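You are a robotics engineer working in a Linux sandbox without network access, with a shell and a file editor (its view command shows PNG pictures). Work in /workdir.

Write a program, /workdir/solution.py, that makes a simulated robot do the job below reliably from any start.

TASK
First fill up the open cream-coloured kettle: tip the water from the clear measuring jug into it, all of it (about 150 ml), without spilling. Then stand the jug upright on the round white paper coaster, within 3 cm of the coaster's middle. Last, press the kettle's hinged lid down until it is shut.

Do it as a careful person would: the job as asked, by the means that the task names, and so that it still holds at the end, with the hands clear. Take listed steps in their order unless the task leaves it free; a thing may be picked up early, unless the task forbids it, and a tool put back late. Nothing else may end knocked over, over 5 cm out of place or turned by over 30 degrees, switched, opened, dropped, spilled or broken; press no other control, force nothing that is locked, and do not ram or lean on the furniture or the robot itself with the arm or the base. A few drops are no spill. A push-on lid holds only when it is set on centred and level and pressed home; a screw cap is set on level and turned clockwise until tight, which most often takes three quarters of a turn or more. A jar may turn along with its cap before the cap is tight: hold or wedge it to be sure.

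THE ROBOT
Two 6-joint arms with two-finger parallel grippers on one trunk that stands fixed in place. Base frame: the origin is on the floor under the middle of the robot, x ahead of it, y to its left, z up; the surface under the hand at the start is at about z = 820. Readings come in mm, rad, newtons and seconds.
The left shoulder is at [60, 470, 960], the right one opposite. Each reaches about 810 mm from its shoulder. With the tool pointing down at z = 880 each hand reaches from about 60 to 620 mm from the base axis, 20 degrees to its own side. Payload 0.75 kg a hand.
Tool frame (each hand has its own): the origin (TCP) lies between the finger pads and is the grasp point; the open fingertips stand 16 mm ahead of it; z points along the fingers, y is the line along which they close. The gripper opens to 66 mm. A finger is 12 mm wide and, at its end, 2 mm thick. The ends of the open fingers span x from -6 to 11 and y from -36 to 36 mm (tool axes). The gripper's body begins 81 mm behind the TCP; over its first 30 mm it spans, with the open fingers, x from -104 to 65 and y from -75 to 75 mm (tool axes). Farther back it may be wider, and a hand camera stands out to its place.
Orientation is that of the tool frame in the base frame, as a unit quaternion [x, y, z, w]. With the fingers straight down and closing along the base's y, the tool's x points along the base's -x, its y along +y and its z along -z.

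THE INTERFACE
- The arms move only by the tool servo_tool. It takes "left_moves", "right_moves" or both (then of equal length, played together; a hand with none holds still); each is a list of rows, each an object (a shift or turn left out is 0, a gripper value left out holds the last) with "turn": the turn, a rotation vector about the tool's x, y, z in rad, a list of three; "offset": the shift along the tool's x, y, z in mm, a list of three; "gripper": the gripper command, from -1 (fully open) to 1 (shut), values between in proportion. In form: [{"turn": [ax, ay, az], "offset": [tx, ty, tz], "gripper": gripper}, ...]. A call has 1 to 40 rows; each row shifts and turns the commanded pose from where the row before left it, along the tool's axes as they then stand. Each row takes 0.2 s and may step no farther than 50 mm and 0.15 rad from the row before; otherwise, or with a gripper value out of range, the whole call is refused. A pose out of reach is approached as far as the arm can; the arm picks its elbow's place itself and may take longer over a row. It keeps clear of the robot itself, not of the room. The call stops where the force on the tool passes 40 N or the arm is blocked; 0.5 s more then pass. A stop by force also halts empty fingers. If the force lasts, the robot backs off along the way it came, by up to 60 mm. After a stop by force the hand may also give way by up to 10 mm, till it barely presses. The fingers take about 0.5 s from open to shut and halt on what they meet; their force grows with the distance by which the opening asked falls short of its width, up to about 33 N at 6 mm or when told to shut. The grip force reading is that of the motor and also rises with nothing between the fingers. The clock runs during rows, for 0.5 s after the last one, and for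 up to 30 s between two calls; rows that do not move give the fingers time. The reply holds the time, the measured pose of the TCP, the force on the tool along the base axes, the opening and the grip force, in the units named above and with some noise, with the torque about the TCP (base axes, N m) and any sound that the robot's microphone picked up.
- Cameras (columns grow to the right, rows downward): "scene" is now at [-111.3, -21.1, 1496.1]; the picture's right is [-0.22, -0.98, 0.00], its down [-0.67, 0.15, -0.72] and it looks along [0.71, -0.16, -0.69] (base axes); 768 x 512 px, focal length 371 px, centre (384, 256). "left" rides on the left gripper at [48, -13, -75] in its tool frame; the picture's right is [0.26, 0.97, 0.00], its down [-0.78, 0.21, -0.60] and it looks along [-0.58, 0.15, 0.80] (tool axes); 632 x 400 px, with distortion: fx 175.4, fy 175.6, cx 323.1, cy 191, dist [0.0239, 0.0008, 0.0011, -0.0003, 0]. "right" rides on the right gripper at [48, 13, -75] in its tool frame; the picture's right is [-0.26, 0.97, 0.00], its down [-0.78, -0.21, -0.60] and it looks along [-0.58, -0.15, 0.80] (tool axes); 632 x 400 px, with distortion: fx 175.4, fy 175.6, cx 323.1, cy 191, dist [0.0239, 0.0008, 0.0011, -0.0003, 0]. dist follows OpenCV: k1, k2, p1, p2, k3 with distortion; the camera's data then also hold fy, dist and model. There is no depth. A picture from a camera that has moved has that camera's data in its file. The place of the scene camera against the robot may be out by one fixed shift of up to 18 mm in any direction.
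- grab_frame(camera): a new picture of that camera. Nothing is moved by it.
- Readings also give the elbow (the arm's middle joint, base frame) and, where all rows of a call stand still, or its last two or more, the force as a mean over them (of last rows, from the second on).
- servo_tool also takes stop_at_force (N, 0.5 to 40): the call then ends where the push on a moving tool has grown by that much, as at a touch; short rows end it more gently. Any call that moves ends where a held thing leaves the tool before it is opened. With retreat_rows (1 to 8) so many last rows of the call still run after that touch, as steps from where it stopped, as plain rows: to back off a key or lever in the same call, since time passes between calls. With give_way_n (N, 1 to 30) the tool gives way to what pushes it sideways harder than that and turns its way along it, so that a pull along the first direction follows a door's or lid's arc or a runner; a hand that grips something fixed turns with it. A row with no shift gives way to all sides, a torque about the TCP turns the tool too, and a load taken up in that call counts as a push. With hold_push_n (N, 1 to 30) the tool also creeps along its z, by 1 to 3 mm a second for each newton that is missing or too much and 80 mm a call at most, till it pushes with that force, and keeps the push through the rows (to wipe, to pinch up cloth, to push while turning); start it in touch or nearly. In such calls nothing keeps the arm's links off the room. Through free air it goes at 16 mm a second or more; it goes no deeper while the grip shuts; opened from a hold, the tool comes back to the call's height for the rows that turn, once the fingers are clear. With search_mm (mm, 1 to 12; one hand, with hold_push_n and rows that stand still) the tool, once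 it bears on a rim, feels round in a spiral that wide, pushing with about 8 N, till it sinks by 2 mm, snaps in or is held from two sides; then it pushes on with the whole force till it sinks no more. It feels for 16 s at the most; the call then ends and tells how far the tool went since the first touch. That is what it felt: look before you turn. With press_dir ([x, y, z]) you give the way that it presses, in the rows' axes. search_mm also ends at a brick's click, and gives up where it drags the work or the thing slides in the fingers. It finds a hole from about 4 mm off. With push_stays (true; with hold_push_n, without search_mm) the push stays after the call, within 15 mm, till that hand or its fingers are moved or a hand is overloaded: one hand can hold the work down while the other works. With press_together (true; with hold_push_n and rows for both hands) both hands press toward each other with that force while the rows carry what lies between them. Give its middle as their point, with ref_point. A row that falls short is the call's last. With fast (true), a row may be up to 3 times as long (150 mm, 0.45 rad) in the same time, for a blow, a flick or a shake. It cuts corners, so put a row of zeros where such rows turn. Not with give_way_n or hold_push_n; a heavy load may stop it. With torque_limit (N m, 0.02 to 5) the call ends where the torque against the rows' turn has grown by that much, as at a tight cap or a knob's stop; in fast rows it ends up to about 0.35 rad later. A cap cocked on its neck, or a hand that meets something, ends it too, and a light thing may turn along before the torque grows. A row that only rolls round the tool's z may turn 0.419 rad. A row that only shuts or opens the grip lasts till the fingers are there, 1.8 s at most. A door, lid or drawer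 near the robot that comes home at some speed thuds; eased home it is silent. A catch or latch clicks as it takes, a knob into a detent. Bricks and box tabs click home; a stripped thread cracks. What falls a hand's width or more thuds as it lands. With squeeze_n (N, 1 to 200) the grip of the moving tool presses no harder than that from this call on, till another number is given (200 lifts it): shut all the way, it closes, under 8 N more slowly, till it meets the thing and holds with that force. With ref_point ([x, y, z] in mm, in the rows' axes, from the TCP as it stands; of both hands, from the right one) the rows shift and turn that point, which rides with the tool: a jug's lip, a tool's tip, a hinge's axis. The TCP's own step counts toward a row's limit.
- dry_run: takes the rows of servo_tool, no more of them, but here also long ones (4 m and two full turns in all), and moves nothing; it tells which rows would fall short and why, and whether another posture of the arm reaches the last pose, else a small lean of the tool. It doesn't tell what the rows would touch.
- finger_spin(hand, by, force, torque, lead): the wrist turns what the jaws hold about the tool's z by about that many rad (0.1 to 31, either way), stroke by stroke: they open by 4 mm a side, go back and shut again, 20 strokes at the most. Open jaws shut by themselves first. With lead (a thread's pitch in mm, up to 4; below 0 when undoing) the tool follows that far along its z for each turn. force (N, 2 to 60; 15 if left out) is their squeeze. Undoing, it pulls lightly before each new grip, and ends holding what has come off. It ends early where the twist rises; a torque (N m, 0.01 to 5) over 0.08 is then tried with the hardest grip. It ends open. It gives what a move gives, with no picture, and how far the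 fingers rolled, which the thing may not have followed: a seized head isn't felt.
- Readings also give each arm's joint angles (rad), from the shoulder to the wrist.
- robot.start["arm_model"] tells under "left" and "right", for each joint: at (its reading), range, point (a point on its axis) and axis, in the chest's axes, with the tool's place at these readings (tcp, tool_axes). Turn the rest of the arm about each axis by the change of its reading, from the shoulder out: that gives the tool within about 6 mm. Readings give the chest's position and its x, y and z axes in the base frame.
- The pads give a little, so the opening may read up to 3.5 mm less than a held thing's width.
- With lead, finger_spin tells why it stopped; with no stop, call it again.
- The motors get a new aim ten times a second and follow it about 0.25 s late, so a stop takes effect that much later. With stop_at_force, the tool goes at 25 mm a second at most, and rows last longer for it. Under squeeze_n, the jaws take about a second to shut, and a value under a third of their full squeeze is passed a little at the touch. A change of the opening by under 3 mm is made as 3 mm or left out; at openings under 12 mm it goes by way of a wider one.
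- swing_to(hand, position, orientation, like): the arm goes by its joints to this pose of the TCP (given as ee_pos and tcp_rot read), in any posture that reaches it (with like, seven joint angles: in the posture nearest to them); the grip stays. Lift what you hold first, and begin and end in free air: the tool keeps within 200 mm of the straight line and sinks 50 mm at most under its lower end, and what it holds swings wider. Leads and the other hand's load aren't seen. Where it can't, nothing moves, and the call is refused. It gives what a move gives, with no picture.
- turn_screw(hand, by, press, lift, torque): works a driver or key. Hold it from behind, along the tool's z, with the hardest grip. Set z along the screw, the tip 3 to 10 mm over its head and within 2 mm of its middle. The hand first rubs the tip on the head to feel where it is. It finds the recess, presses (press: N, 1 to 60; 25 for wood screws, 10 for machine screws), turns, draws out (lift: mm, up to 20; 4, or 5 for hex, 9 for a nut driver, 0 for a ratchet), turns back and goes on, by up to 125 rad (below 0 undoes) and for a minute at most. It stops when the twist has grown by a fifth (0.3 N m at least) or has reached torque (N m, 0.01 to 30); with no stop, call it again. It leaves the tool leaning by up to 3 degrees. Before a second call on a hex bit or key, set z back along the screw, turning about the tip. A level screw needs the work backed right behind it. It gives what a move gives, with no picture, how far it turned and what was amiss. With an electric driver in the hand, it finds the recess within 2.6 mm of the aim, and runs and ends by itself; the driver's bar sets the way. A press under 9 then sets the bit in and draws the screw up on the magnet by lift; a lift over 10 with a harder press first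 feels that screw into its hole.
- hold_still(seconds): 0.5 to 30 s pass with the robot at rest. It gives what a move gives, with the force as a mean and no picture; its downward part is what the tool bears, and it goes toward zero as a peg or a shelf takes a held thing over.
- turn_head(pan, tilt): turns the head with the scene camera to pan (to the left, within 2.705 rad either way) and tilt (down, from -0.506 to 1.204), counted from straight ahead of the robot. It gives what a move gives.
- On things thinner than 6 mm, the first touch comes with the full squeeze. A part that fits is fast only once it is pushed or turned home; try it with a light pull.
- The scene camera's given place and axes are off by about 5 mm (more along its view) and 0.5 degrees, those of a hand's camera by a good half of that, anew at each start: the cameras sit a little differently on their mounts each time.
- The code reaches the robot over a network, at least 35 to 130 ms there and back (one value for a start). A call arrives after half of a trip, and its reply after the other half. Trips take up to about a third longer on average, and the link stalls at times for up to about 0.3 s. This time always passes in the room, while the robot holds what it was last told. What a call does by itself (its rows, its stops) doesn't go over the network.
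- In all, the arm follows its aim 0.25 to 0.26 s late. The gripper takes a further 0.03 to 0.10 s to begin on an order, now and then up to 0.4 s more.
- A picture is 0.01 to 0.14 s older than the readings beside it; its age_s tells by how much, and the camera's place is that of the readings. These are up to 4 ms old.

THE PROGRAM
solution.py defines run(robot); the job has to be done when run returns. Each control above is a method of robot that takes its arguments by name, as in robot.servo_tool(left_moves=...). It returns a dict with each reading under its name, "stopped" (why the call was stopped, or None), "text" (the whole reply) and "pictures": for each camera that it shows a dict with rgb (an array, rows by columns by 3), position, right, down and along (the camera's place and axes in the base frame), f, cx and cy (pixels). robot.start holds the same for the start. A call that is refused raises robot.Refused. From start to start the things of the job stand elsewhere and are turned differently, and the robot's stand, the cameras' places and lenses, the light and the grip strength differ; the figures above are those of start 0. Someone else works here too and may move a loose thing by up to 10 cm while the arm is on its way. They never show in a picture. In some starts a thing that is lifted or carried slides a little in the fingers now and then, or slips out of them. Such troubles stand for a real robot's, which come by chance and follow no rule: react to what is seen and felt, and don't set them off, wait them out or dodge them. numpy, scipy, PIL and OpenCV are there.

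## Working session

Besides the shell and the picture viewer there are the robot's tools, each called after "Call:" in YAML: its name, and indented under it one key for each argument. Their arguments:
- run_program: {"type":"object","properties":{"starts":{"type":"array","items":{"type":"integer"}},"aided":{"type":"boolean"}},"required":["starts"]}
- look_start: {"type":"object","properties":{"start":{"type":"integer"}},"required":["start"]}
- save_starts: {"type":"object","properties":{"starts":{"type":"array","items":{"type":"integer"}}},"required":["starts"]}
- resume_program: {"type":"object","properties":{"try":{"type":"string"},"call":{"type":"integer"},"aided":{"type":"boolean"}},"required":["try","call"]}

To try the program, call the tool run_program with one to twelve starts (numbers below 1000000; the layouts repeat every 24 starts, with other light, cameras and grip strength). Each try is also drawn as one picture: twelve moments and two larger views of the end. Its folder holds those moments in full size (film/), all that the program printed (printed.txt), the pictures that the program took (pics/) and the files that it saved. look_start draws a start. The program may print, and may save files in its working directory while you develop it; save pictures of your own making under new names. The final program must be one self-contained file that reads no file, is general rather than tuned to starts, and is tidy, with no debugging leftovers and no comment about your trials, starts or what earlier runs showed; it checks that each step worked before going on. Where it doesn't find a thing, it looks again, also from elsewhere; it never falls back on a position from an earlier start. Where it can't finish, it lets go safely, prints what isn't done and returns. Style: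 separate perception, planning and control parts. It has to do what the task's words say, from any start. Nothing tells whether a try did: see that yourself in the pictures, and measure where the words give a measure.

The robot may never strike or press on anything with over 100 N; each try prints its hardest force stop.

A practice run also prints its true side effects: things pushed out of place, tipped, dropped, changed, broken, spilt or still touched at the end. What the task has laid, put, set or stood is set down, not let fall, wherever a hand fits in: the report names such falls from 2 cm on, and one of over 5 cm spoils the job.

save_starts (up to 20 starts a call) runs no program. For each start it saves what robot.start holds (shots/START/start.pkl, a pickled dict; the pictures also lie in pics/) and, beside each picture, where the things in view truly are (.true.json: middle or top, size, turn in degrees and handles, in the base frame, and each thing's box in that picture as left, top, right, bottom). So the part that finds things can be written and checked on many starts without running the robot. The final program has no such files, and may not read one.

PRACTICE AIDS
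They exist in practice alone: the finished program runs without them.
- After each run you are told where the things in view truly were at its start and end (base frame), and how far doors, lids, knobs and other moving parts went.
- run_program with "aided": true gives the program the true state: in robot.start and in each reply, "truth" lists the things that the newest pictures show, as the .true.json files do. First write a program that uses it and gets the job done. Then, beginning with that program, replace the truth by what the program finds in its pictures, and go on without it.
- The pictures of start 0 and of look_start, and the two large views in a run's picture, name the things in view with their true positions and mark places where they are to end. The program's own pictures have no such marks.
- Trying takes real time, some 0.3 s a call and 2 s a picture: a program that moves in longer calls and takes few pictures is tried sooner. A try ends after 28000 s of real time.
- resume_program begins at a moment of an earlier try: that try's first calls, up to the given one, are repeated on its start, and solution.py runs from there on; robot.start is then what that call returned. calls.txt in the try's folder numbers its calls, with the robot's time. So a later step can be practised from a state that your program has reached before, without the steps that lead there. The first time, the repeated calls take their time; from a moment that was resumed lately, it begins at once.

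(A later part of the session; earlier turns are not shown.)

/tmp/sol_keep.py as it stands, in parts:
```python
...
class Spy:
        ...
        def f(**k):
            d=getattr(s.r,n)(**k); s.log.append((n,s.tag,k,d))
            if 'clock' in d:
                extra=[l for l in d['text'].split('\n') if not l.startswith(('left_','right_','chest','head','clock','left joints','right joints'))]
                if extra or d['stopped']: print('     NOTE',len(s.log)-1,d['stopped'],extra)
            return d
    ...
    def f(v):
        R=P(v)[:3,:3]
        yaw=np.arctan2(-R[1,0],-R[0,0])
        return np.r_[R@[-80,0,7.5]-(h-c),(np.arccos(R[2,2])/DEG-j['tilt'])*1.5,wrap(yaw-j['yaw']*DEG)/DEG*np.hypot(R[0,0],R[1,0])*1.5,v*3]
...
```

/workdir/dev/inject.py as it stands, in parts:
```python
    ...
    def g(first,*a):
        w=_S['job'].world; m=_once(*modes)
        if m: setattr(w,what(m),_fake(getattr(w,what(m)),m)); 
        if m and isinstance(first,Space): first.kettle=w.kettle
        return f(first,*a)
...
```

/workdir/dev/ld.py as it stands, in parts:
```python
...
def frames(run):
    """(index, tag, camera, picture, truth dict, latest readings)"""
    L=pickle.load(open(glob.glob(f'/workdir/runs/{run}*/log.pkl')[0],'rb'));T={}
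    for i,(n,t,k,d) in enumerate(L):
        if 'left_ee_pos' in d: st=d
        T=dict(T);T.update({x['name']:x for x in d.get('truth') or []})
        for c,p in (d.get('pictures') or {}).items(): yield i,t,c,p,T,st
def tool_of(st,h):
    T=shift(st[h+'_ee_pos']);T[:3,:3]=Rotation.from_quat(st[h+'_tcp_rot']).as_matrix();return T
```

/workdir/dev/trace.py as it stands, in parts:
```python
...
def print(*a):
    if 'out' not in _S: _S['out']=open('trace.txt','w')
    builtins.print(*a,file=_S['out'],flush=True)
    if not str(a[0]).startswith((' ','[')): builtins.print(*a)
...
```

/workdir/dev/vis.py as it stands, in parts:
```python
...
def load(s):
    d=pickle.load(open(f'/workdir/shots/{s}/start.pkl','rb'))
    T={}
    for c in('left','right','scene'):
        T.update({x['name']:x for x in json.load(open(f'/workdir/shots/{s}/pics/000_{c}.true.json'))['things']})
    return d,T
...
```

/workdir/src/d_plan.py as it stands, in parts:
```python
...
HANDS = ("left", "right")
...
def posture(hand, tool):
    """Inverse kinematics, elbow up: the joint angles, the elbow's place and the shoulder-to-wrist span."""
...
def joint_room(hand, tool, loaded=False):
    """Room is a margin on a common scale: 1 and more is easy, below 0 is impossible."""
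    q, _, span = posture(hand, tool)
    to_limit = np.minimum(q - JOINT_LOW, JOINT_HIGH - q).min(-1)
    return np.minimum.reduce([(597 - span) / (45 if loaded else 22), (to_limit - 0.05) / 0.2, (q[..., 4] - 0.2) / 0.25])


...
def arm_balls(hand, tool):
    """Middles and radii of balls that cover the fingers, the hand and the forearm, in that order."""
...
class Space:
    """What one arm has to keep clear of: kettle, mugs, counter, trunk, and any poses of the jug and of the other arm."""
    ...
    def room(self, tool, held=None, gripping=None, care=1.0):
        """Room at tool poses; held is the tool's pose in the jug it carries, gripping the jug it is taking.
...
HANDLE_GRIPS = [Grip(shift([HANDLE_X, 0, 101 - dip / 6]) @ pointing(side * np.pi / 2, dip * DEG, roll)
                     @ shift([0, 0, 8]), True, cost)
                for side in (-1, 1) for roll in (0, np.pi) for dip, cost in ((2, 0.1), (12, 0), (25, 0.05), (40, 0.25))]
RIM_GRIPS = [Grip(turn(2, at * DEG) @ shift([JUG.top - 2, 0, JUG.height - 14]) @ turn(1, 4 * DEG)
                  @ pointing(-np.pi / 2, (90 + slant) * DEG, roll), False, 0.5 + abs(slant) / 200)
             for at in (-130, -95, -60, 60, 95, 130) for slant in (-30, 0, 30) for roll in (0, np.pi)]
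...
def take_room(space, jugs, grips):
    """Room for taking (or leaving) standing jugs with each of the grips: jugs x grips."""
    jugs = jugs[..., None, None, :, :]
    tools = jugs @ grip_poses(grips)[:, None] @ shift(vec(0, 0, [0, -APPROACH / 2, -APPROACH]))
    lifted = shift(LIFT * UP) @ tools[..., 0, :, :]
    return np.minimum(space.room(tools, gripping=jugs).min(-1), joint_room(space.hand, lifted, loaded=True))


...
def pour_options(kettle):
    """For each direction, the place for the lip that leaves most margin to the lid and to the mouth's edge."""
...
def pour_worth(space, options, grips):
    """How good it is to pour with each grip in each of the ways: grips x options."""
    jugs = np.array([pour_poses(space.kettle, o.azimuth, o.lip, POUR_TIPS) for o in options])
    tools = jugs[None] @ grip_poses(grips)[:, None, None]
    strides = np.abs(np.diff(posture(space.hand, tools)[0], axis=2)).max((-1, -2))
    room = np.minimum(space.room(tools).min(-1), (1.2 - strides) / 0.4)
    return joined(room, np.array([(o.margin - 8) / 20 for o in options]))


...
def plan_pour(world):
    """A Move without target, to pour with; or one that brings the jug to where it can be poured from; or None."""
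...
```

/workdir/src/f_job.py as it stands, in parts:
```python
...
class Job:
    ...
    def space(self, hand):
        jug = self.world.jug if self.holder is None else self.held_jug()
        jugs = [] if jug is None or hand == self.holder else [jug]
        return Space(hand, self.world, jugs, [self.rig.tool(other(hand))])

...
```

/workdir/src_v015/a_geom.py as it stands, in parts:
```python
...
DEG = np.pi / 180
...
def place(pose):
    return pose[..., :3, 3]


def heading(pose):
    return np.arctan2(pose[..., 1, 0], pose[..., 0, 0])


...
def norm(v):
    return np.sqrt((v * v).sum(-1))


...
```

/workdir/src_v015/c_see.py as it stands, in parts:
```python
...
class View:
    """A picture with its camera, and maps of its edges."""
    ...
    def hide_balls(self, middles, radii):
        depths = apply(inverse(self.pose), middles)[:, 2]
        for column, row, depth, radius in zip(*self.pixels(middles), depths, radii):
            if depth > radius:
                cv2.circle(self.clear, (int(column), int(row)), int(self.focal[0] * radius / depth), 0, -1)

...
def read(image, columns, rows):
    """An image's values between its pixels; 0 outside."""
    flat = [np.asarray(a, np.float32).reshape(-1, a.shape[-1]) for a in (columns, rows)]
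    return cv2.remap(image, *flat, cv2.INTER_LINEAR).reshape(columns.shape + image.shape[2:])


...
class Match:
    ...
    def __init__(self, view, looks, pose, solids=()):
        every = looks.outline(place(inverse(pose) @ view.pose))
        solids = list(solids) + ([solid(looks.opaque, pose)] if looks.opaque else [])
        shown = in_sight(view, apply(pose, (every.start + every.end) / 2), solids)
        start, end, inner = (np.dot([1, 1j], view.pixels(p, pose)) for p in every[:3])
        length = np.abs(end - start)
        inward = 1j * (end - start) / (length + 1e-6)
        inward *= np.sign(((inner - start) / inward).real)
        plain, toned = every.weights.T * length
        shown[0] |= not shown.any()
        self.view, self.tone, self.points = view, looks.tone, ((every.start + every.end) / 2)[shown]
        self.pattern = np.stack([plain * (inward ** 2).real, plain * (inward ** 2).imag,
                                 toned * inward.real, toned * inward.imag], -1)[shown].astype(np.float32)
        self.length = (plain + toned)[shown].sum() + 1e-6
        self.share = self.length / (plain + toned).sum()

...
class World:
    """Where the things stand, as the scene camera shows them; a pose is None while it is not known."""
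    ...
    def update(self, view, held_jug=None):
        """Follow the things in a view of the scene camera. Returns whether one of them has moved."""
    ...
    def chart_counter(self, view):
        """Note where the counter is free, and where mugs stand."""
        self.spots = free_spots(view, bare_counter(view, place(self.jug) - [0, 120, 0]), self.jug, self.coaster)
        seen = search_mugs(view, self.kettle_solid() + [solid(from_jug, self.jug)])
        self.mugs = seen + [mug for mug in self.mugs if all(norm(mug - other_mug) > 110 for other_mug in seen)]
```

```bash
cd /workdir && ls runs/018_start2400 runs/018_start2402; cat dev/xlib.py dev/ld.py | head -60; cat dev/p7.py | head -60; sed -n 1,60p runs/018_start2402/trace.txt | cut -c1-160
```

```text
runs/018_start2400:
calls.txt
film
film.png
fits.pkl
log.pkl
pics
printed.txt
solution.py
trace.txt

runs/018_start2402:
calls.txt
film
film.png
fits.pkl
log.pkl
pics
printed.txt
solution.py
trace.txt
import numpy as np, pickle, time
from scipy.spatial.transform import Rotation as Rot
def unit(v):
    v=np.asarray(v,float); return v/np.linalg.norm(v)
def frame(z,y):
    z=unit(z); y=np.asarray(y,float); y=unit(y-z*(y@z)); return np.column_stack([np.cross(y,z),y,z])
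def aim(az,dip,roll=0):
    az,dip,roll=np.radians([az,dip,roll])
    z=[np.cos(az)*np.cos(dip),np.sin(az)*np.cos(dip),-np.sin(dip)]
    return frame(z,[-np.sin(az),np.cos(az),0])@Rot.from_rotvec([0,0,roll]).as_matrix()
class X:
    def __init__(s,robot):
        s.r=robot; s.last=robot.start; s.log=[]; s.cmd={h:s.pose(h) for h in('left','right')}
    def pose(s,h): return np.array(s.last[h+'_ee_pos'],float),Rot.from_quat(s.last[h+'_tcp_rot']).as_matrix()
    def call(s,name,tag='',**k):
        d=getattr(s.r,name)(**k)
        if 'left_ee_pos' in d: s.last=d
        s.log.append((name,tag,k,d)); return d
    def rows(s,h,poses,grip=None,step=30,turn=0.1):
        p,R=s.cmd[h]; out=[]
        for p1,R1 in poses:
            rv=Rot.from_matrix(R.T@R1).as_rotvec(); d=np.asarray(p1)-p
            n=int(max(1,np.ceil(np.linalg.norm(d)/step),np.ceil(np.linalg.norm(rv)/turn)))
            for i in range(n):
                row={'offset':list(map(float,R.T@d/n)),'turn':list(map(float,rv/n))}
                if grip is not None: row['gripper']=grip
                out.append(row); R=R@Rot.from_rotvec(rv/n).as_matrix()
            p=np.asarray(p1,float)
        return out,(p,R)
    def go(s,h,poses,grip=None,step=30,turn=0.1,tag='',**k):
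        rows,end=s.rows(h,poses,grip,step,turn)
        for i in range(0,len(rows),40):
            d=s.call('servo_tool',tag,**{h+'_moves':rows[i:i+40]},**k)
            if d['stopped']: print('STOP',d['stopped']); break
        s.cmd[h]=end if not d['stopped'] else s.pose(h)
        s.report(h,tag,end); return d
    def report(s,h,tag,end=None):
        p,R=s.pose(h); end=end or s.cmd[h]; d=s.last
        print(tag,h,'t',d['clock'],'p',p.round(1),'err',(p-end[0]).round(1),np.degrees(Rot.from_matrix(R@end[1].T).as_rotvec()).round(1),'F',d[h+'_contact_force'],'w',d[h+'_grip_width'],d[h+'_finger_force'],'q',np.round(d[h+'_joint angles'],2),list(d.get('pictures',{})))
    def look(s,c,tag=''): return s.call('grab_frame',tag,camera=c)
    def truth(s,name):
        for n,t,k,d in s.log[::-1]+[(0,0,0,s.r.start)]:
            for x in (d.get('truth') or []):
                if x['name']==name: return x
    def save(s,n='log.pkl'): pickle.dump([('start','',{},s.r.start)]+s.log,open(n,'wb'))
SH={'left':np.array([60,470,960.]),'right':np.array([60,-470,960.])}
L1,L2,L3,GA=305.8,300.,200.,0.196
def Rv(v): return Rot.from_rotvec(v).as_matrix()
def canon(h,q):
    g=-1 if h=='left' else 1; return np.array([g*q[0],q[1],q[3],g*q[4],q[5],g*q[6]])
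def fk(h,q):
    w,s,e,r,p,t=q; Z=Rv([0,0,w])
    W=SH[h]+Z@np.array([L1*np.sin(s+GA)+L2*np.sin(s+e),0,L1*np.cos(s+GA)+L2*np.cos(s+e)])
    M=Z@Rv([0,s+e-np.pi/2,0])@Rv([r,0,0])@Rv([0,p,0])@Rv([t,0,0])
    R=np.column_stack([-M[:,2],M[:,1],M[:,0]]); return W+L3*R[:,2],R
def ik(h,P,R):
    v=P-L3*R[:,2]-SH[h]; w=np.arctan2(v[1],v[0]); rho=np.hypot(*v[:2])
    c=(v@v-L1*L1-L2*L2)/(2*L1*L2)
    if c>1: raise ValueError('reach %s'%np.linalg.norm(v))
    b=np.arccos(c); t1=np.arctan2(rho,v[2])-np.arctan2(L2*np.sin(b),L1+L2*c)
from ld import *
ims=[]
for s in range(0,40,1):
    d,T=vis.load(s);p=d['pictures']['scene'];v=View(p);J,K,c,T=layout(s)
    g=(place(J)+place(K))/2+[80,0,0]+square(220,10)
    ref={t:np.median(v.sample(v.tones[t],g)) for t in v.tones}
    D={t:v.tones[t]-ref[t] for t in ref}
    bare=(abs(D['cool'])<0.09)&(abs(D['green'])<0.045)&(abs(D['dark'])<0.55)
    im=p['rgb'][:,:,::-1].copy();im[~bare]=im[~bare]//2+np.array([0,0,90],np.uint8)
    ims.append(cv2.resize(im[100:440],None,fx=0.8,fy=0.8,interpolation=cv2.INTER_AREA))
cv2.imwrite('m1.png',vis.mont(ims[:15],3))
[0 t0.0] fill_kettle 
INJECT ('jug', 90, -20, -20)
    1 world K [347.0, -80.0, -161.0] J [272.0, 191.0, 91.0] C [478.0, 237.0, 0.0] CHANGED TRUE [347.0, -92.0, -161.0] [270.0, 176.0, 90.0] [479.0, 226.0]
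      lid_raised 0.70
[1 t0.0] fetch_jug 
  injected now
[1 t0.0] reach_for_jug 
[1 t0.0] travel ('left', [223.0, 120.0, 943.0], [0.93, -0.32, -0.21])
      2 follow left err [-0.2, -9.4, 34.5, -2.0, -4.1, -1.9] lag [0.0, 9.0, -33.0] F [-4.0, -4.0, 39.0] w 29.5
    3 world K [347.0, -81.0, -161.0] J None C [478.0, 237.0, 0.0] CHANGED TRUE [347.0, -92.0, -161.0] [265.0, 173.0, 88.0] [479.0, 226.0]
Trouble: the jug or the kettle is out of sight
[3 t8.1] withdraw 
[3 t8.1] travel ('left', [300.0, 470.0, 1158.0], [-0.01, -0.0, -1.0])
     NOTE 4 stopped in row 2 (left hand): the force on the tool passed its limit at 40 N (the readings are from after the stop); the commanded pose is now the m
Trouble: stopped in row 2 (left hand): the force on the tool passed its limit at 40 N (the readings are from after the stop); the commanded pose is now the meas
[4 t9.6] withdraw 
[4 t9.6] travel ('left', [300.0, 470.0, 1158.0], [-0.01, -0.0, -1.0])
     NOTE 5 None ['stops so far: 1, the hardest at 40 N']
      5 follow left err [0.9, 3.0, -7.9, -1.4, 0.8, 0.2] lag [-5.0, -3.0, 12.0] F [3.0, -1.0, -7.0] w 65.7
[5 t15.7] fill_kettle 
    6 world K [347.0, -81.0, -162.0] J [273.0, 196.0, 87.0] C [478.0, 237.0, 0.0] CHANGED TRUE [347.0, -92.0, -161.0] [272.0, 181.0, 85.0] [479.0, 226.0]
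      lid_raised 0.70
[6 t15.7] fetch_jug 
[6 t15.7] reach_for_jug 
[6 t15.7] travel ('left', [191.0, 108.0, 923.0], [1.0, -0.06, -0.03])
     NOTE 7 None ['stops so far: 1, the hardest at 40 N']
      7 follow left err [0.5, -1.2, 5.9, -1.3, 0.5, 0.2] lag [-1.0, 1.0, -5.0] F [1.0, -1.0, 5.0] w 29.7
    8 world K [347.0, -80.0, -162.0] J [273.0, 197.0, 87.0] C [478.0, 237.0, 0.0]  TRUE [347.0, -92.0, -161.0] [272.0, 181.0, 85.0] [479.0, 226.0]
      9 locate jug x1 q0.50 [1.5, -11.6, 3.1, -0.4, 1.0, 0.6]
[9 t24.5] take left g[0]
[9 t24.5] steer_in 
     NOTE 10 None ['stops so far: 1, the hardest at 40 N']
      10 follow left err [-1.5, 2.8, 2.7, -0.1, -0.3, -0.3] lag [1.0, -2.0, -4.0] F [1.0, 12.0, 6.0] w 29.7
      11 locate jug x1 q0.59 [-1.4, -0.7, 0.4, 0.3, -0.5, -0.1]
     NOTE 12 None ['stops so far: 1, the hardest at 40 N']
      12 follow left err [0.6, -0.4, 3.6, -0.8, 0.2, 0.1] lag [0.0, -2.0, -4.0] F [0.0, 12.0, 6.0] w 29.7
      13 locate jug x1 q0.61 [-0.5, -0.3, -0.8, 0.6, -0.5, -0.4]
     NOTE 14 None ['stops so far: 1, the hardest at 40 N']
      14 follow left err [-0.2, -0.5, 2.8, -0.8, 0.4, 0.3] lag [0.0, -2.0, -3.0] F [-2.0, 11.0, 5.0] w 29.7
      15 locate jug x1 q0.50 [-0.9, -0.5, -0.2, 1.0, -0.4, -1.2]
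     NOTE 16 None ['stops so far: 1, the hardest at 40 N']
      16 play left z 923.9 lag [0.0, -1.0, -4.0] F [-2.0, 7.0, 6.0] w 5.5
      17 locate jug x1 q0.54 [-1.8, -1.4, 1.0, -0.6, -0.2, -1.3]
        grip [-92.4, -10.9, 102.9] w 5.5
        TRUE jug-belief [-1.7, -14.0, -0.6, 0.4, 0.2, 0.2] z -0.5 tilt 0.0
     NOTE 18 None ['stops so far: 1, the hardest at 40 N']
      18 follow left err [0.6, 0.0, 1.3, -2.4, 0.4, 0.4] lag [-1.0, -1.0, 13.0] F [1.0, -8.0, -14.0] w 5.3
      19 locate jug x1 q0.54 [-0.6, 0.6, 3.7, -0.5, 1.1, -0.3]
        grip [-92.7, -11.6, 99.3] w 5.3
        TRUE jug-belief [-1.8, -14.2, -3.5, 1.0, 0.2, 0.9] z 37.1 tilt 3.0
    20 world K [347.0, -80.0, -162.0] J None C [481.0, 236.0, 0.0]  TRUE [347.0, -92.0, -161.0] [271.0, 178.0, 87.0] [479.0, 226.0]
[20 t37.2] pour (150.0, [20.0, -5.0, 252.0], 26.0)
[20 t37.2] carry 
     NOTE 21 None ['stops so far: 1, the hardest at 40 N']
      21 follow left err [1.9, 3.6, 3.5, -0.3, 0.8, -0.1] lag [-7.0, 8.0, 20.0] F [11.0, -19.0, 4.0] w 1.5
      22 locate jug x1 q0.42 [4.5, 4.7, -4.1, 0.8, -0.3, 0.7]
        grip [-98.5, -16.6, 99.9] w 1.5
        TRUE lip [-11.0, -8.0, 362.0] believed [-17.0, -9.0, 354.0] tip 43.0 43.0
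    23 world K [347.0, -80.0, -162.0] J None C [477.0, 238.0, 0.0]  TRUE [347.0, -92.0, -161.0] [258.0, -54.0, -9.0] [479.0, 226.0]
[23 t46.1] post_observer 
```

```bash
cd /workdir && cat dev/ld.py; cat dev/p6.py | head -60; cat dev/feas.py | head -40; ls -la runs/018_start2400/*.pkl
```

```text
import sys,glob,time;sys.path.insert(0,'/workdir/dev')
exec(''.join(open(f).read() for f in sorted(glob.glob('/workdir/src/[a-c]_*.py'))))
try: exec(''.join(open(f).read() for f in sorted(glob.glob('/workdir/src/[d-y]_*.py'))))
except Exception as e: print('LATER PARTS',repr(e))
exec(open('/workdir/dev/aid.py').read())
import vis,pickle,json
def layout(s):
    T={}
    for k in (s%24,s%24+24):
        if k<40: T.update(vis.load(k)[1])
    J=true_jug(T['measuring jug']);K=true_kettle(T['kettle'])
    c=T.get('right coaster',{}).get('top',[600,250,820])
    return J,K,np.array(c),T
def draw(view,pic,items,R=None,Z=3,label=''):
    im=(255*(pic['rgb'][:,:,::-1]/255.)**0.75).astype(np.uint8)
    pts=[np.transpose(view.pixels(m.points,p)) for m,p in items]
    if R:
        c=np.concatenate(pts);c=np.round((c.min(0)+c.max(0))/2)-R
        im=cv2.warpAffine(im,np.array([[Z,0,-c[0]*Z],[0,Z,-c[1]*Z]],float),(int(2*R*Z),int(2*R*Z)),flags=cv2.INTER_CUBIC)
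    else:
        c=np.zeros(2);im=cv2.warpAffine(im,np.array([[Z,0,0],[0,Z,0]],float),(int(im.shape[1]*Z),int(im.shape[0]*Z)),flags=cv2.INTER_CUBIC)
    for P in pts:
        for u in np.clip((P-c)*Z,-9999,9999): cv2.circle(im,(int(u[0]*8),int(u[1]*8)),8,(0,0,255),-1,cv2.LINE_AA,3)
    cv2.putText(im,label,(4,16),0,0.5,(0,255,255),1)
    return im
def frames(run):
    """(index, tag, camera, picture, truth dict, latest readings)"""
    L=pickle.load(open(glob.glob(f'/workdir/runs/{run}*/log.pkl')[0],'rb'));T={}
    for i,(n,t,k,d) in enumerate(L):
        if 'left_ee_pos' in d: st=d
        T=dict(T);T.update({x['name']:x for x in d.get('truth') or []})
        for c,p in (d.get('pictures') or {}).items(): yield i,t,c,p,T,st
def tool_of(st,h):
    T=shift(st[h+'_ee_pos']);T[:3,:3]=Rotation.from_quat(st[h+'_tcp_rot']).as_matrix();return T
from ld import *
for s in range(int(sys.argv[1]),40,2):
    t=time.time();d,T=vis.load(s);p=d['pictures']['scene'];v=View(p);J,K,c,T=layout(s);KL=kettle_looks(LID_OPEN)
    for h in HANDS:
        b,r=arm_balls(h,tool_of(d,h));v.hide_balls(b,r+12)
    k=search(v,KL,(),WORKPLACE);sol=[solid(KL.opaque,k.pose)];j=search(v,JUG_LOOKS,sol,WORKPLACE)
    sol2=sol+[solid(from_jug,j.pose)];bare=bare_counter(v,(place(k.pose)+place(j.pose))/2);co=search_coaster(v,bare,sol2,WORKPLACE)
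    def e(f,P): return f'{rr((place(f.pose)-place(P))[:2])} {wrap(heading(f.pose)-heading(P))/DEG:.0f} q{f.quality:.2f}'
    # false matches: hide the true thing
    fs=[]
    for looks,P,r,hh in((KL,k.pose,110,300),(JUG_LOOKS,j.pose,85,150),(None,co.pose,55,1)):
        if P is None: continue
        w=View(p);w.clear=v.clear.copy();w.hide(apply(P,np.concatenate([r*toward(ROUND),r*toward(ROUND)+hh*UP])))
        f=search(w,looks,(),WORKPLACE) if looks else search_coaster(w,bare,sol2,WORKPLACE)
        fs.append(f'{f.quality:.2f}@{f.pose is not None and rr(place(f.pose)[:2])}')
    print(s,'K',e(k,K),'J',e(j,J),'C',co.pose is not None and rr((place(co.pose)-c-place(j.pose)+place(J))[:2]),f'q{co.quality:.2f}','false',*fs,f'{time.time()-t:.1f}s',flush=True)
from ld import *
def gi(g): return [i for i,x in enumerate(HANDLE_GRIPS+RIM_GRIPS) if x is g][0]
def sp(h,J,g): return int(posture(h,J@g.pose)[2].max())
def ds(J): return (place(J)[:2].round().tolist(),round(heading(J)/DEG))
for s in map(int,sys.argv[1:] or range(24)):
  st=vis.load(s)[0];t=time.time();out=[];v=View(st["pictures"]["scene"]);w=World();w.update(v);w.chart_counter(v);out.append('%d spots %d mugs'%(len(w.spots),len(w.mugs)))
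  if w.coaster is None: out.append('no coaster');w.coaster=shift(layout(s)[2])
  try:
    p=plan_pour(w)
    if p.target is not None:
        out.append(f'STAGE {p.hand} g{gi(p.grip)} {ds(w.jug)}->{ds(p.target)} sp {sp(p.hand,w.jug,p.grip)},{sp(p.hand,p.target,p.grip)}');w.jug=p.target;p=plan_pour(w)
    h,g,_=p;S=Space(h,w);J=w.jug;JL=shift(LIFT*UP)@J;po=choose_pour(S,g,JL);ww=pour_worth(S,[po],[g])[0,0]
    P0=pour_poses(w.kettle,po.azimuth,po.lip,POUR_TIPS)[0]
    path,room=S.carry_path(g.pose,JL,P0)
    out.append(f'pour {h} g{gi(g)} take {take_room(S,J,[g])[0]:.1f} w{ww:.2f} m{po.margin:.0f} route {room:.1f} sp {sp(h,J,g)},{sp(h,pour_poses(w.kettle,po.azimuth,po.lip,POUR_TIPS),g)}')
    tg=plan_onto_coaster(S,g,P0)
    if tg is None:
        tg=plan_hand_over(S,g,P0);out.append(f'down {ds(tg)}');w.jug=tg
        m=plan_to_coaster(w);out.append(f'{m.hand} g{gi(m.grip)} {ds(m.target)} take {take_room(Space(m.hand,w),np.array([tg,m.target]),[m.grip])[:,0].round(1)} sp {sp(m.hand,tg,m.grip)},{sp(m.hand,m.target,m.grip)}');w.jug=m.target
    else: out.append(f'coaster {ds(tg)} {take_room(S,tg,[g])[0]:.1f} sp {sp(h,tg,g)}');w.jug=tg
    c=plan_lid(w,{h:tool_of(st,h) for h in HANDS});out.append('lid '+c[0])
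  except Exception as e: out.append(repr(e))
  print(s,' | '.join(out),round(time.time()-t,1),flush=True)
-rw-r--r-- 1 agent agent        0 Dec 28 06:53 runs/018_start2400/fits.pkl
-rw-r--r-- 1 agent agent 90798728 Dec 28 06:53 runs/018_start2400/log.pkl
```

```bash
cd /workdir/dev && cat > r1.py <<'EOF'
from ld import *
def gi(g): return [i for i,x in enumerate(HANDLE_GRIPS+RIM_GRIPS) if x is g][0]
def sp(h,J,g): return int(posture(h,J@g.pose)[2].max())
def ds(J): return (place(J)[:2].round().tolist(),round(heading(J)/DEG))
F=[f for f in frames('018_start2400') if f[2]=='scene']
for n in (0,5):
    i,t,c,p,T,st=[f for f in F if f[0]==n][0]
    v=View(p)
    for h in HANDS:
        b,r=arm_balls(h,tool_of(st,h));v.hide_balls(b,r+10)
    w=World();w.update(v);w.chart_counter(v)
    print(n,ds(w.kettle),ds(w.jug),len(w.spots),w.spots[:,:2].round().tolist(),np.round(w.mugs).tolist())
    for hand in HANDS:
        S=Space(hand,w);o=pour_options(w.kettle)
        pw=pour_worth(S,o,HANDLE_GRIPS)
        print(hand,'pour',pw.max(1).round(2));print('   take',take_room(S,w.jug,HANDLE_GRIPS).round(2))
    m=plan_pour(w);print(m.hand,gi(m.grip),m.target is not None and ds(m.target))
EOF
OMP_NUM_THREADS=1 python3 r1.py; OMP_NUM_THREADS=1 python3 feas.py 0 1 2 3 4 5 6 7 8 9 10 11 > o0.txt & OMP_NUM_THREADS=1 python3 feas.py 12 13 14 15 16 17 18 19 20 21 22 23 > o1.txt; wait; cat o0.txt o1.txt
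```

```text
0 ([436.0, -143.0], -169) ([361.0, 169.0], 92) 20 [[361.0, 169.0], [361.0, 129.0], [401.0, 169.0], [401.0, 129.0], [361.0, 89.0], [401.0, 89.0], [361.0, 49.0], [401.0, 49.0], [441.0, 49.0], [361.0, 9.0], [401.0, 9.0], [481.0, 49.0], [441.0, 9.0], [481.0, 9.0], [521.0, 49.0], [561.0, 89.0], [521.0, 9.0], [561.0, 49.0], [561.0, 9.0], [561.0, -31.0]] [[600.0, 461.0, 820.0], [761.0, 115.0, 820.0], [900.0, -23.0, 820.0], [917.0, 639.0, 820.0]]
left pour [   0.37  -10.14  -12.61  -20.31    0.37  -10.14  -12.61  -20.31  -30.14
  -42.25  -62.72  -91.64 -167.57 -166.61 -176.44 -175.93]
   take [ 1.15  1.16  0.73  0.7  -0.76  0.02  0.73  0.7  -3.85 -3.62 -3.09 -2.17
 -3.85 -3.62 -3.09 -2.17]
right pour [  0.96   0.87   0.8    0.71 -11.68 -11.73 -11.79 -12.04   1.     1.
   1.     1.     0.68   0.54   0.28  -0.31]
   take [ 0.75  0.94  0.73  0.45 -0.76  0.02  0.73  0.45 -8.68 -8.47 -7.99 -7.14
 -8.68 -8.47 -7.99 -7.14]
right 1 False
5 ([436.0, -143.0], -169) ([359.0, 185.0], 82) 25 [[359.0, 185.0], [359.0, 145.0], [399.0, 185.0], [399.0, 145.0], [359.0, 105.0], [399.0, 105.0], [439.0, 145.0], [439.0, 105.0], [359.0, 65.0], [399.0, 65.0], [439.0, 65.0], [359.0, 25.0], [399.0, 25.0], [479.0, 65.0], [439.0, 25.0], [519.0, 65.0], [479.0, 25.0], [359.0, -15.0], [399.0, -15.0], [559.0, 105.0], [519.0, 25.0], [559.0, 65.0], [559.0, 25.0], [519.0, -15.0], [559.0, -15.0]] [[599.0, 460.0, 820.0], [760.0, 115.0, 820.0], [899.0, -23.0, 820.0], [917.0, 638.0, 820.0]]
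left pour [   0.37  -10.12  -12.59  -20.28    0.37  -10.12  -12.59  -20.28  -30.05
  -42.13  -62.58  -91.47 -167.46 -166.53 -176.45 -175.95]
   take [ 1.15  1.16  0.73  0.7  -0.76  0.02  0.73  0.7  -3.81 -3.57 -2.99 -1.95
 -3.81 -3.57 -2.99 -1.95]
right pour [  0.96   0.87   0.8    0.71 -11.69 -11.74 -11.79 -12.04   1.     1.
   1.     1.     0.68   0.54   0.28  -0.29]
   take [-0.67 -0.26 -0.25 -0.59 -0.76 -0.26 -0.25 -0.59 -7.2  -7.03 -6.65 -6.03
 -7.2  -7.03 -6.65 -6.03]
left 1 ([359.0, 185.0], 0)
0 26 spots 3 mugs | pour right g1 take 1.0 w0.87 m21 route 2.2 sp 550,562 | down ([369.0, 166.0], 105) | left g1 ([661.0, 220.0], 90) take [1.2 1.2] sp 467,537 | lid right 3.4
1 30 spots 3 mugs | pour right g1 take 1.1 w1.00 m29 route 1.5 sp 464,441 | down ([474.0, 32.0], 75) | left g1 ([721.0, 200.0], 40) take [1.2 1.2] sp 522,504 | lid right 4.3
2 21 spots 4 mugs | pour left g1 take 1.2 w1.00 m29 route 1.4 sp 388,560 | coaster ([489.0, 222.0], 0) 1.2 sp 341 | lid right 3.3
3 18 spots 4 mugs | pour left g1 take 1.2 w0.80 m19 route 1.3 sp 379,553 | coaster ([587.0, 271.0], 20) 1.2 sp 379 | lid right 3.3
4 16 spots 4 mugs | pour right g1 take 1.2 w1.00 m29 route 1.5 sp 505,496 | down ([359.0, 119.0], 90) | left g1 ([662.0, 168.0], 80) take [1.2 1.2] sp 457,539 | lid right 3.7
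5 14 spots 4 mugs | STAGE left g1 ([402.0, 90.0], 91)->([362.0, 90.0], 0) sp 502,283 | pour right g10 take 0.7 w0.96 m24 route 1.5 sp 440,453 | down ([402.0, 90.0], -45) | left g9 ([624.0, 171.0], -50) take [1.1 1.2] sp 469,501 | lid right 5.9
6 22 spots 3 mugs | pour left g2 take 0.5 w0.96 m24 route 1.5 sp 417,574 | coaster ([602.0, 330.0], 10) 0.7 sp 422 | lid right 3.0
7 21 spots 3 mugs | pour right g1 take 1.2 w0.80 m19 route 2.4 sp 421,550 | down ([331.0, 39.0], 60) | left g1 ([577.0, 192.0], 70) take [1.2 1.2] sp 422,431 | lid right 3.1
8 22 spots 4 mugs | STAGE left g1 ([347.0, 133.0], 91)->([347.0, 133.0], 0) sp 444,244 | pour right g10 take 0.7 w0.68 m17 route 1.5 sp 472,526 | down ([347.0, 133.0], -45) | left g9 ([565.0, 165.0], -50) take [1.1 1.2] sp 413,465 | lid right 5.0
9 30 spots 4 mugs | no coaster | pour left g1 take 1.2 w0.96 m24 route 1.4 sp 419,563 | coaster ([566.0, 258.0], 10) 1.1 sp 384 | lid right 3.1
10 26 spots 3 mugs | no coaster | pour right g1 take 1.2 w0.80 m19 route 2.2 sp 516,568 | down ([425.0, 109.0], 90) | left g1 ([600.0, 250.0], 90) take [1.2 1.2] sp 487,471 | lid right 3.3
11 23 spots 5 mugs | pour left g0 take 0.9 w0.59 m30 route 0.5 sp 502,589 | coaster ([558.0, 151.0], 20) 1.2 sp 386 | lid right 3.7
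12 29 spots 3 mugs | STAGE left g1 ([468.0, 137.0], 91)->([468.0, 137.0], 0) sp 483,347 | pour right g9 take 1.2 w1.00 m29 route 1.3 sp 524,489 | down ([428.0, 97.0], -45) | left g10 ([747.0, 207.0], -80) take [0.7 0.5] sp 468,539 | lid right 4.8
13 15 spots 3 mugs | no coaster | STAGE left g1 ([471.0, 223.0], 91)->([431.0, 183.0], 105) sp 411,475 | pour right g1 take 0.6 w1.00 m29 route 1.4 sp 557,571 | down ([431.0, 183.0], 105) | left g1 ([611.0, 250.0], 90) take [0.6 1.2] sp 475,479 | lid right 4.5
14 30 spots 4 mugs | STAGE left g37 ([508.0, 91.0], 91)->([348.0, 91.0], 150) sp 550,509 | pour left g8 take 1.1 w0.99 m31 route 0.9 sp 532,576 | coaster ([654.0, 217.0], -80) 1.2 sp 435 | lid right 4.6
15 30 spots 2 mugs | pour left g1 take 1.2 w0.80 m19 route 1.3 sp 354,567 | coaster ([613.0, 348.0], 20) 1.2 sp 401 | lid right 3.4
16 22 spots 5 mugs | pour right g1 take 1.2 w1.00 m29 route 1.8 sp 529,517 | down ([300.0, 153.0], 90) | left g1 ([621.0, 266.0], 40) take [1.2 1.2] sp 412,388 | lid right 4.0
17 16 spots 5 mugs | pour left g1 take 1.2 w0.87 m21 route 1.4 sp 401,557 | coaster ([496.0, 172.0], 0) 1.2 sp 359 | lid right 3.4
18 18 spots 3 mugs | no coaster | STAGE left g36 ([437.0, 152.0], 91)->([437.0, 152.0], 75) sp 464,462 | pour left g1 take 1.0 w0.87 m21 route 1.6 sp 397,574 | coaster ([570.0, 162.0], 0) 1.2 sp 433 | lid right 4.3
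19 30 spots 3 mugs | no coaster | STAGE left g1 ([498.0, 215.0], 93)->([338.0, 175.0], 105) sp 438,449 | pour right g1 take 1.2 w0.99 m26 route 1.3 sp 520,506 | down ([338.0, 175.0], 105) | left g1 ([600.0, 250.0], 90) take [1.2 1.2] sp 449,471 | lid right 4.8
20 30 spots 4 mugs | pour left g1 take 1.2 w0.99 m31 route 1.5 sp 386,577 | coaster ([598.0, 340.0], 50) 0.9 sp 343 | lid right 3.2
21 30 spots 5 mugs | pour right g1 take 1.0 w1.00 m31 route 1.3 sp 548,514 | down ([497.0, 115.0], 90) | left g1 ([633.0, 284.0], 90) take [1.2 1.2] sp 512,475 | lid right 4.2
22 24 spots 5 mugs | pour right g1 take 0.9 w1.00 m31 route 1.6 sp 509,510 | down ([281.0, 135.0], 105) | left g1 ([490.0, 196.0], 90) take [1.2 1.2] sp 477,439 | lid right 4.0
23 25 spots 4 mugs | no coaster | pour right g1 take 0.8 w1.00 m29 route 1.8 sp 540,442 | down ([407.0, 146.0], 90) | left g1 ([600.0, 250.0], 90) take [1.  1.2] sp 446,471 | lid right 4.2
```

```bash
cd /workdir/dev && cat > r2.py <<'EOF'
from ld import *
import os
for d in sorted(glob.glob('/workdir/runs/01[3-8]*'))[int(sys.argv[1])::2]:
    try: L=pickle.load(open(d+'/log.pkl','rb'))
    except Exception as e: continue
    best={};stops=[];poured=None
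    prev=None
    for i,(n,t,k,r) in enumerate(L):
        if n=='servo_tool':
            h='left' if 'left_moves' in k else 'right'
            s=posture(h,tool_of(r,h))[2];F=norm(np.array(r[h+'_contact_force']))
            if r[h+'_grip_width']<13 and r[h+'_grip_width']>0.7 and t not in('press_lid','shut_lid'):
                best[h]=max(best.get(h,(0,0)),(int(s),int(F),t))
            if r['stopped']: stops.append((t,h,int(s)))
    print(os.path.basename(d),int(d.split('start')[1])%24,best,stops[:4],flush=True)
EOF
OMP_NUM_THREADS=1 python3 r2.py 0 > o0.txt & OMP_NUM_THREADS=1 python3 r2.py 1 > o1.txt; wait; sort -k2,2n o0.txt o1.txt
```

```text
017_start46080 0 {'right': (538, 22, 'post_observer'), 'left': (559, 4, 'carry')} []
018_start2400 0 {'left': (598, 18, 'post_observer')} [('post_observer', 'left', 596), ('post_observer', 'left', 595), ('carry', 'left', 591), ('carry', 'left', 586)]
017_start732841 1 {'right': (498, 17, 'carry'), 'left': (527, 14, 'steer_in')} []
018_start2401 1 {'right': (499, 20, 'touch_down'), 'left': (560, 15, 'touch_down')} []
017_start392186 2 {'left': (550, 22, 'post_observer')} []
018_start2402 2 {'left': (525, 18, 'post_observer')} [('withdraw', 'left', 293)]
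017_start82035 3 {'left': (543, 21, 'post_observer')} []
018_start2403 3 {'left': (567, 6, 'carry')} []
017_start247180 4 {'right': (521, 23, 'touch_down'), 'left': (544, 22, 'carry')} []
018_start2404 4 {'right': (524, 18, 'carry'), 'left': (533, 19, 'carry')} []
015_start101 5 {'left': (584, 33, 'post_observer')} []
017_start178541 5 {'left': (577, 9, 'post_observer')} []
013_start6 6 {'left': (577, 28, 'post_observer')} []
015_start102 6 {'left': (533, 18, 'post_observer')} []
017_start585246 6 {'left': (578, 5, 'post_observer')} []
015_start103 7 {'right': (535, 24, 'post_observer'), 'left': (440, 11, 'steer_in')} []
017_start738247 7 {'right': (554, 26, 'post_observer'), 'left': (477, 10, 'steer_in')} []
018_start2407 7 {'right': (555, 17, 'post_observer'), 'left': (432, 14, 'carry')} []
015_start104 8 {'right': (511, 9, 'steer_in'), 'left': (576, 11, 'post_observer')} []
016_start200 8 {'right': (508, 16, 'steer_in'), 'left': (570, 15, 'post_observer')} []
015_start105 9 {'left': (581, 32, 'post_observer')} []
016_start201 9 {'left': (555, 17, 'post_observer')} []
018_start2409 9 {'left': (569, 27, 'post_observer')} []
015_start106 10 {'right': (523, 18, 'post_observer'), 'left': (508, 19, 'carry')} []
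016_start202 10 {'right': (556, 23, 'post_observer'), 'left': (514, 19, 'carry')} []
016_start203 11 {'left': (585, 30, 'post_observer')} []
015_start12 12 {'left': (540, 5, 'carry'), 'right': (532, 22, 'carry')} []
016_start204 12 {'left': (545, 26, 'carry'), 'right': (526, 5, 'carry')} []
016_start205 13 {'left': (497, 15, 'touch_down'), 'right': (591, 29, 'post_observer')} [('carry', 'right', 558), ('carry', 'right', 556), ('carry', 'right', 550)]
015_start14 14 {'left': (581, 27, 'post_observer')} []
016_start206 14 {'left': (565, 25, 'post_observer')} []
013_start15 15 {'left': (556, 17, 'post_observer')} []
016_start207 15 {'left': (573, 26, 'post_observer')} []
018_start2415 15 {'left': (539, 17, 'post_observer')} []
013_start16 16 {'right': (569, 25, 'carry'), 'left': (394, 6, 'carry')} []
016_start208 16 {'right': (528, 21, 'post_observer'), 'left': (430, 9, 'steer_in')} []
018_start2416 16 {'right': (517, 10, 'steer_in'), 'left': (447, 15, 'steer_in')} []
013_start17 17 {'left': (559, 27, 'post_observer')} []
016_start209 17 {'left': (584, 33, 'post_observer')} []
018_start2417 17 {'left': (511, 22, 'post_observer')} []
013_start18 18 {'left': (570, 28, 'post_observer')} []
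015_start18 18 {'left': (575, 31, 'post_observer')} []
016_start210 18 {'left': (568, 31, 'post_observer')} []
013_start19 19 {'left': (564, 24, 'carry'), 'right': (567, 12, 'steer_in')} [('carry', 'right', 565), ('carry', 'right', 558), ('carry', 'right', 549), ('carry', 'right', 542)]
015_start19 19 {'left': (557, 24, 'carry'), 'right': (545, 22, 'touch_down')} []
016_start211 19 {'left': (526, 19, 'carry'), 'right': (533, 19, 'steer_in')} []
013_start20 20 {'left': (540, 8, 'carry')} []
017_start980228 20 {'left': (552, 18, 'post_observer')} []
018_start2420 20 {'left': (563, 19, 'post_observer')} []
013_start21 21 {'right': (548, 17, 'carry'), 'left': (531, 17, 'steer_in')} [('carry', 'right', 548)]
015_start21 21 {'right': (536, 18, 'steer_in'), 'left': (528, 9, 'steer_in')} []
017_start402261 21 {'right': (531, 17, 'steer_in'), 'left': (540, 5, 'steer_in')} []
013_start22 22 {'left': (447, 13, 'carry')} [('steer_in', 'left', 364)]
015_start22 22 {'right': (588, 22, 'carry')} []
017_start564406 22 {'right': (528, 20, 'post_observer'), 'left': (433, 14, 'carry')} []
013_start23 23 {'right': (531, 19, 'steer_in'), 'left': (514, 11, 'carry')} []
017_start834167 23 {'right': (539, 14, 'touch_down'), 'left': (515, 19, 'carry')} []
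018_start2423 23 {'right': (531, 20, 'carry'), 'left': (513, 20, 'carry')} []
```

```bash
cd /workdir && grep -n -B14 -A12 "stopped in row" runs/016_start205/trace.txt | cut -c1-175 | head -90; du -sh runs; df -h /workdir | tail -1
```

```text
63-      39 locate jug x1 q0.54 [0.2, 0.2, -1.2, 0.2, -0.4, 0.0]
64-      40 follow right err [-0.6, 1.3, 0.5, 0.3, -0.3, 0.1] lag [1.0, 0.0, 5.0] F [-10.0, -21.0, 5.0] w 29.8
65-      41 locate jug x1 q0.57 [0.4, -0.9, -0.1, 0.2, -0.6, -0.9]
66-      42 play right z 917.8 lag [-1.0, 2.0, 5.0] F [-6.0, -12.0, 4.0] w 6.3
67-      43 locate jug x1 q0.52 [-1.8, 4.2, 0.3, -0.0, -0.5, 0.2]
68-        grip [-97.2, -8.5, 97.5] w 6.3
69-      44 follow right err [0.0, 0.4, -11.1, -1.5, 0.2, 0.3] lag [-1.0, -0.0, 52.0] F [3.0, 8.0, -13.0] w 6.3
70-      45 play right z 948.5 lag [-2.0, -2.0, 61.0] F [12.0, 29.0, -17.0] w 6.3
71-      45 follow right err [-0.1, 0.7, -9.3, -1.1, -0.0, 0.5] lag [-2.0, -2.0, 61.0] F [12.0, 29.0, -17.0] w 6.3
72-      46 locate jug x1 q0.53 [0.4, 1.8, -0.9, -3.5, 0.4, -0.5]
73-        grip [-98.7, -7.3, 98.2] w 6.3
74-    47 world K [502.0, -112.0, -82.0] J None C [643.0, 238.0, 0.0] 
75-[47 t73.1] pour (160.0, [15.0, -5.0, 239.0], 29.0)
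76-[47 t73.1] carry 
77:     NOTE 48 stopped in row 4 (right hand): the force on the tool passed its limit at 40 N (the readings are from after the stop); the commanded pose is now the measured on
78:Trouble: stopped in row 4 (right hand): the force on the tool passed its limit at 40 N (the readings are from after the stop); the commanded pose is now the measured one
79-[48 t76.0] clear_hands 
80-[48 t76.0] fill_kettle 
81-    49 world K [502.0, -112.0, -82.0] J None C [643.0, 242.0, 0.0] 
82-[49 t76.0] pour (160.0, [15.0, -5.0, 239.0], 29.0)
83-[49 t76.0] carry 
84:     NOTE 50 stopped in row 4 (right hand): the force on the tool passed its limit at 40 N (the readings are from after the stop); the commanded pose is now the measured on
85:Trouble: stopped in row 4 (right hand): the force on the tool passed its limit at 40 N (the readings are from after the stop); the commanded pose is now the measured one
86-[50 t78.7] clear_hands 
87-[50 t78.7] fill_kettle 
88-    51 world K [502.0, -112.0, -82.0] J None C [642.0, 242.0, 0.0] 
89-[51 t78.7] pour (160.0, [15.0, -5.0, 239.0], 29.0)
90-[51 t78.7] carry 
91:     NOTE 52 stopped in row 6 (right hand): the force on the tool passed its limit at 40 N (the readings are from after the stop); the commanded pose is now the measured on
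92:Trouble: stopped in row 6 (right hand): the force on the tool passed its limit at 40 N (the readings are from after the stop); the commanded pose is now the measured one
93-[52 t81.7] clear_hands 
94-[52 t81.7] fill_kettle 
95-    53 world K [502.0, -112.0, -82.0] J None C [642.0, 242.0, 0.0] 
96-[53 t81.7] pour (160.0, [15.0, -5.0, 239.0], 29.0)
97-[53 t81.7] carry 
98-     NOTE 54 None ['stops so far: 3, the hardest at 40 N']
99-      54 follow right err [-3.3, -6.1, 6.1, 1.4, 0.1, 0.0] lag [3.0, 5.0, -5.0] F [-3.0, -1.0, -0.0] w 6.3
100-      55 locate jug x1 q0.57 [-1.5, -1.1, 0.1, -0.2, -2.0, 1.4]
101-        grip [-97.7, -8.7, 98.9] w 6.3
102-    56 world K [502.0, -112.0, -82.0] J None C [642.0, 236.0, 0.0] 
103-[56 t89.3] post_observer 
104-[56 t89.3] travel ('left', [282.0, -31.0, 1047.0], [0.72, -0.69, 0.05])
6.3G	runs
/dev/vda        252G  8.0G   74G  10% /
```

```bash
cd /workdir && cp -r src src_v018 && python3 - <<'EOF'
import re
p='src/d_plan.py';s=open(p).read()
s=s.replace("""    room = np.minimum(space.room(tools).min(-1), (1.2 - strides) / 0.4)
""","""    room = np.minimum(np.minimum(space.room(tools), joint_room(space.hand, tools, loaded=True)).min(-1), (1.2 - strides) / 0.4)
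""")
open(p,'w').write(s)
p='src/c_see.py';s=open(p).read()
s=s.replace("inward *= np.sign(((inner - start) / inward).real)","inward *= np.sign(((inner - start) * inward.conj()).real)")
open(p,'w').write(s)
EOF
cd dev; OMP_NUM_THREADS=1 python3 feas.py 0 1 2 3 4 5 6 7 8 9 10 11 > o0.txt & OMP_NUM_THREADS=1 python3 feas.py 12 13 14 15 16 17 18 19 20 21 22 23 > o1.txt; wait; cat o0.txt o1.txt
```

```text
0 26 spots 3 mugs | pour right g1 take 1.0 w0.81 m21 route 2.2 sp 550,562 | down ([369.0, 166.0], 105) | left g1 ([661.0, 220.0], 90) take [1.2 1.2] sp 467,537 | lid right 3.6
1 30 spots 3 mugs | pour right g1 take 1.1 w1.00 m29 route 1.5 sp 464,441 | down ([474.0, 32.0], 75) | left g1 ([721.0, 200.0], 40) take [1.2 1.2] sp 522,504 | lid right 4.5
2 21 spots 4 mugs | pour left g1 take 1.2 w0.97 m29 route 1.4 sp 388,560 | coaster ([489.0, 222.0], 0) 1.2 sp 341 | lid right 3.6
3 18 spots 4 mugs | pour left g1 take 1.2 w0.80 m19 route 1.3 sp 379,553 | coaster ([587.0, 271.0], 20) 1.2 sp 379 | lid right 3.5
4 16 spots 4 mugs | pour right g1 take 1.2 w1.00 m29 route 1.5 sp 505,496 | down ([359.0, 119.0], 90) | left g1 ([662.0, 168.0], 80) take [1.2 1.2] sp 457,539 | lid right 4.0
5 14 spots 4 mugs | STAGE left g1 ([402.0, 90.0], 91)->([362.0, 90.0], 0) sp 502,283 | pour right g10 take 0.7 w0.96 m24 route 1.5 sp 440,453 | down ([402.0, 90.0], -45) | left g9 ([624.0, 171.0], -50) take [1.1 1.2] sp 469,501 | lid right 6.2
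6 22 spots 3 mugs | pour left g1 take 0.4 w0.96 m24 route 1.6 sp 410,545 | coaster ([602.0, 330.0], 30) 1.2 sp 368 | lid right 3.3
7 21 spots 3 mugs | pour right g1 take 1.2 w0.80 m19 route 2.4 sp 421,550 | down ([331.0, 39.0], 60) | left g1 ([577.0, 192.0], 70) take [1.2 1.2] sp 422,431 | lid right 3.5
8 22 spots 4 mugs | STAGE left g1 ([347.0, 133.0], 91)->([347.0, 133.0], 0) sp 444,244 | pour right g10 take 0.7 w0.68 m17 route 1.5 sp 472,526 | down ([347.0, 133.0], -45) | left g9 ([565.0, 165.0], -50) take [1.1 1.2] sp 413,465 | lid right 5.2
9 30 spots 4 mugs | no coaster | pour left g1 take 1.2 w0.90 m24 route 1.4 sp 419,563 | coaster ([566.0, 258.0], 10) 1.1 sp 384 | lid right 3.3
10 26 spots 3 mugs | no coaster | pour right g1 take 1.2 w0.71 m17 route 2.4 sp 516,540 | down ([425.0, 109.0], 90) | left g1 ([600.0, 250.0], 90) take [1.2 1.2] sp 487,471 | lid right 3.7
11 23 spots 5 mugs | pour right g1 take 1.2 w0.54 m14 route 1.3 sp 442,424 | down ([288.0, 64.0], 90) | left g1 ([558.0, 151.0], 90) take [1.1 1.2] sp 500,515 | lid right 4.4
12 29 spots 3 mugs | STAGE left g1 ([468.0, 137.0], 91)->([468.0, 137.0], 0) sp 483,347 | pour right g9 take 1.2 w1.00 m29 route 1.3 sp 524,489 | down ([428.0, 97.0], -45) | left g10 ([747.0, 207.0], -80) take [0.7 0.5] sp 468,539 | lid right 5.1
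13 15 spots 3 mugs | no coaster | STAGE left g1 ([471.0, 223.0], 91)->([431.0, 183.0], 105) sp 411,475 | pour right g1 take 0.6 w1.00 m31 route 2.0 sp 557,543 | down ([431.0, 183.0], 105) | left g1 ([611.0, 250.0], 90) take [0.6 1.2] sp 475,479 | lid right 4.9
14 30 spots 4 mugs | STAGE left g37 ([508.0, 91.0], 91)->([428.0, 131.0], 165) sp 550,537 | pour left g9 take 1.2 w0.77 m29 route 0.9 sp 537,573 | coaster ([654.0, 217.0], -80) 1.2 sp 437 | lid right 5.0
15 30 spots 2 mugs | pour left g0 take 1.2 w0.78 m19 route 0.9 sp 355,552 | coaster ([613.0, 348.0], 20) 1.2 sp 401 | lid right 3.8
16 22 spots 5 mugs | pour right g1 take 1.2 w1.00 m29 route 1.8 sp 529,517 | down ([300.0, 153.0], 90) | left g1 ([621.0, 266.0], 40) take [1.2 1.2] sp 412,388 | lid right 4.3
17 16 spots 5 mugs | pour left g1 take 1.2 w0.85 m21 route 1.4 sp 401,557 | coaster ([496.0, 172.0], 0) 1.2 sp 359 | lid right 3.6
18 18 spots 3 mugs | no coaster | STAGE left g36 ([437.0, 152.0], 91)->([437.0, 152.0], 75) sp 464,462 | pour left g1 take 1.0 w0.80 m19 route 1.6 sp 397,544 | coaster ([570.0, 162.0], 0) 1.2 sp 433 | lid right 4.6
19 30 spots 3 mugs | no coaster | STAGE left g1 ([498.0, 215.0], 93)->([338.0, 175.0], 105) sp 438,449 | pour right g1 take 1.2 w0.99 m26 route 1.3 sp 520,506 | down ([338.0, 175.0], 105) | left g1 ([600.0, 250.0], 90) take [1.2 1.2] sp 449,471 | lid right 5.0
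20 30 spots 4 mugs | pour left g1 take 1.2 w0.91 m29 route 1.1 sp 386,555 | coaster ([598.0, 340.0], 50) 0.9 sp 343 | lid right 3.9
21 30 spots 5 mugs | pour right g1 take 1.0 w1.00 m31 route 1.3 sp 548,514 | down ([497.0, 115.0], 90) | left g1 ([633.0, 284.0], 90) take [1.2 1.2] sp 512,475 | lid right 4.6
22 24 spots 5 mugs | pour right g1 take 0.9 w1.00 m31 route 1.6 sp 509,510 | down ([281.0, 135.0], 105) | left g1 ([490.0, 196.0], 90) take [1.2 1.2] sp 477,439 | lid right 4.6
23 25 spots 4 mugs | no coaster | pour right g1 take 0.8 w1.00 m29 route 1.8 sp 540,442 | down ([407.0, 146.0], 90) | left g1 ([600.0, 250.0], 90) take [1.  1.2] sp 446,471 | lid right 4.6
```

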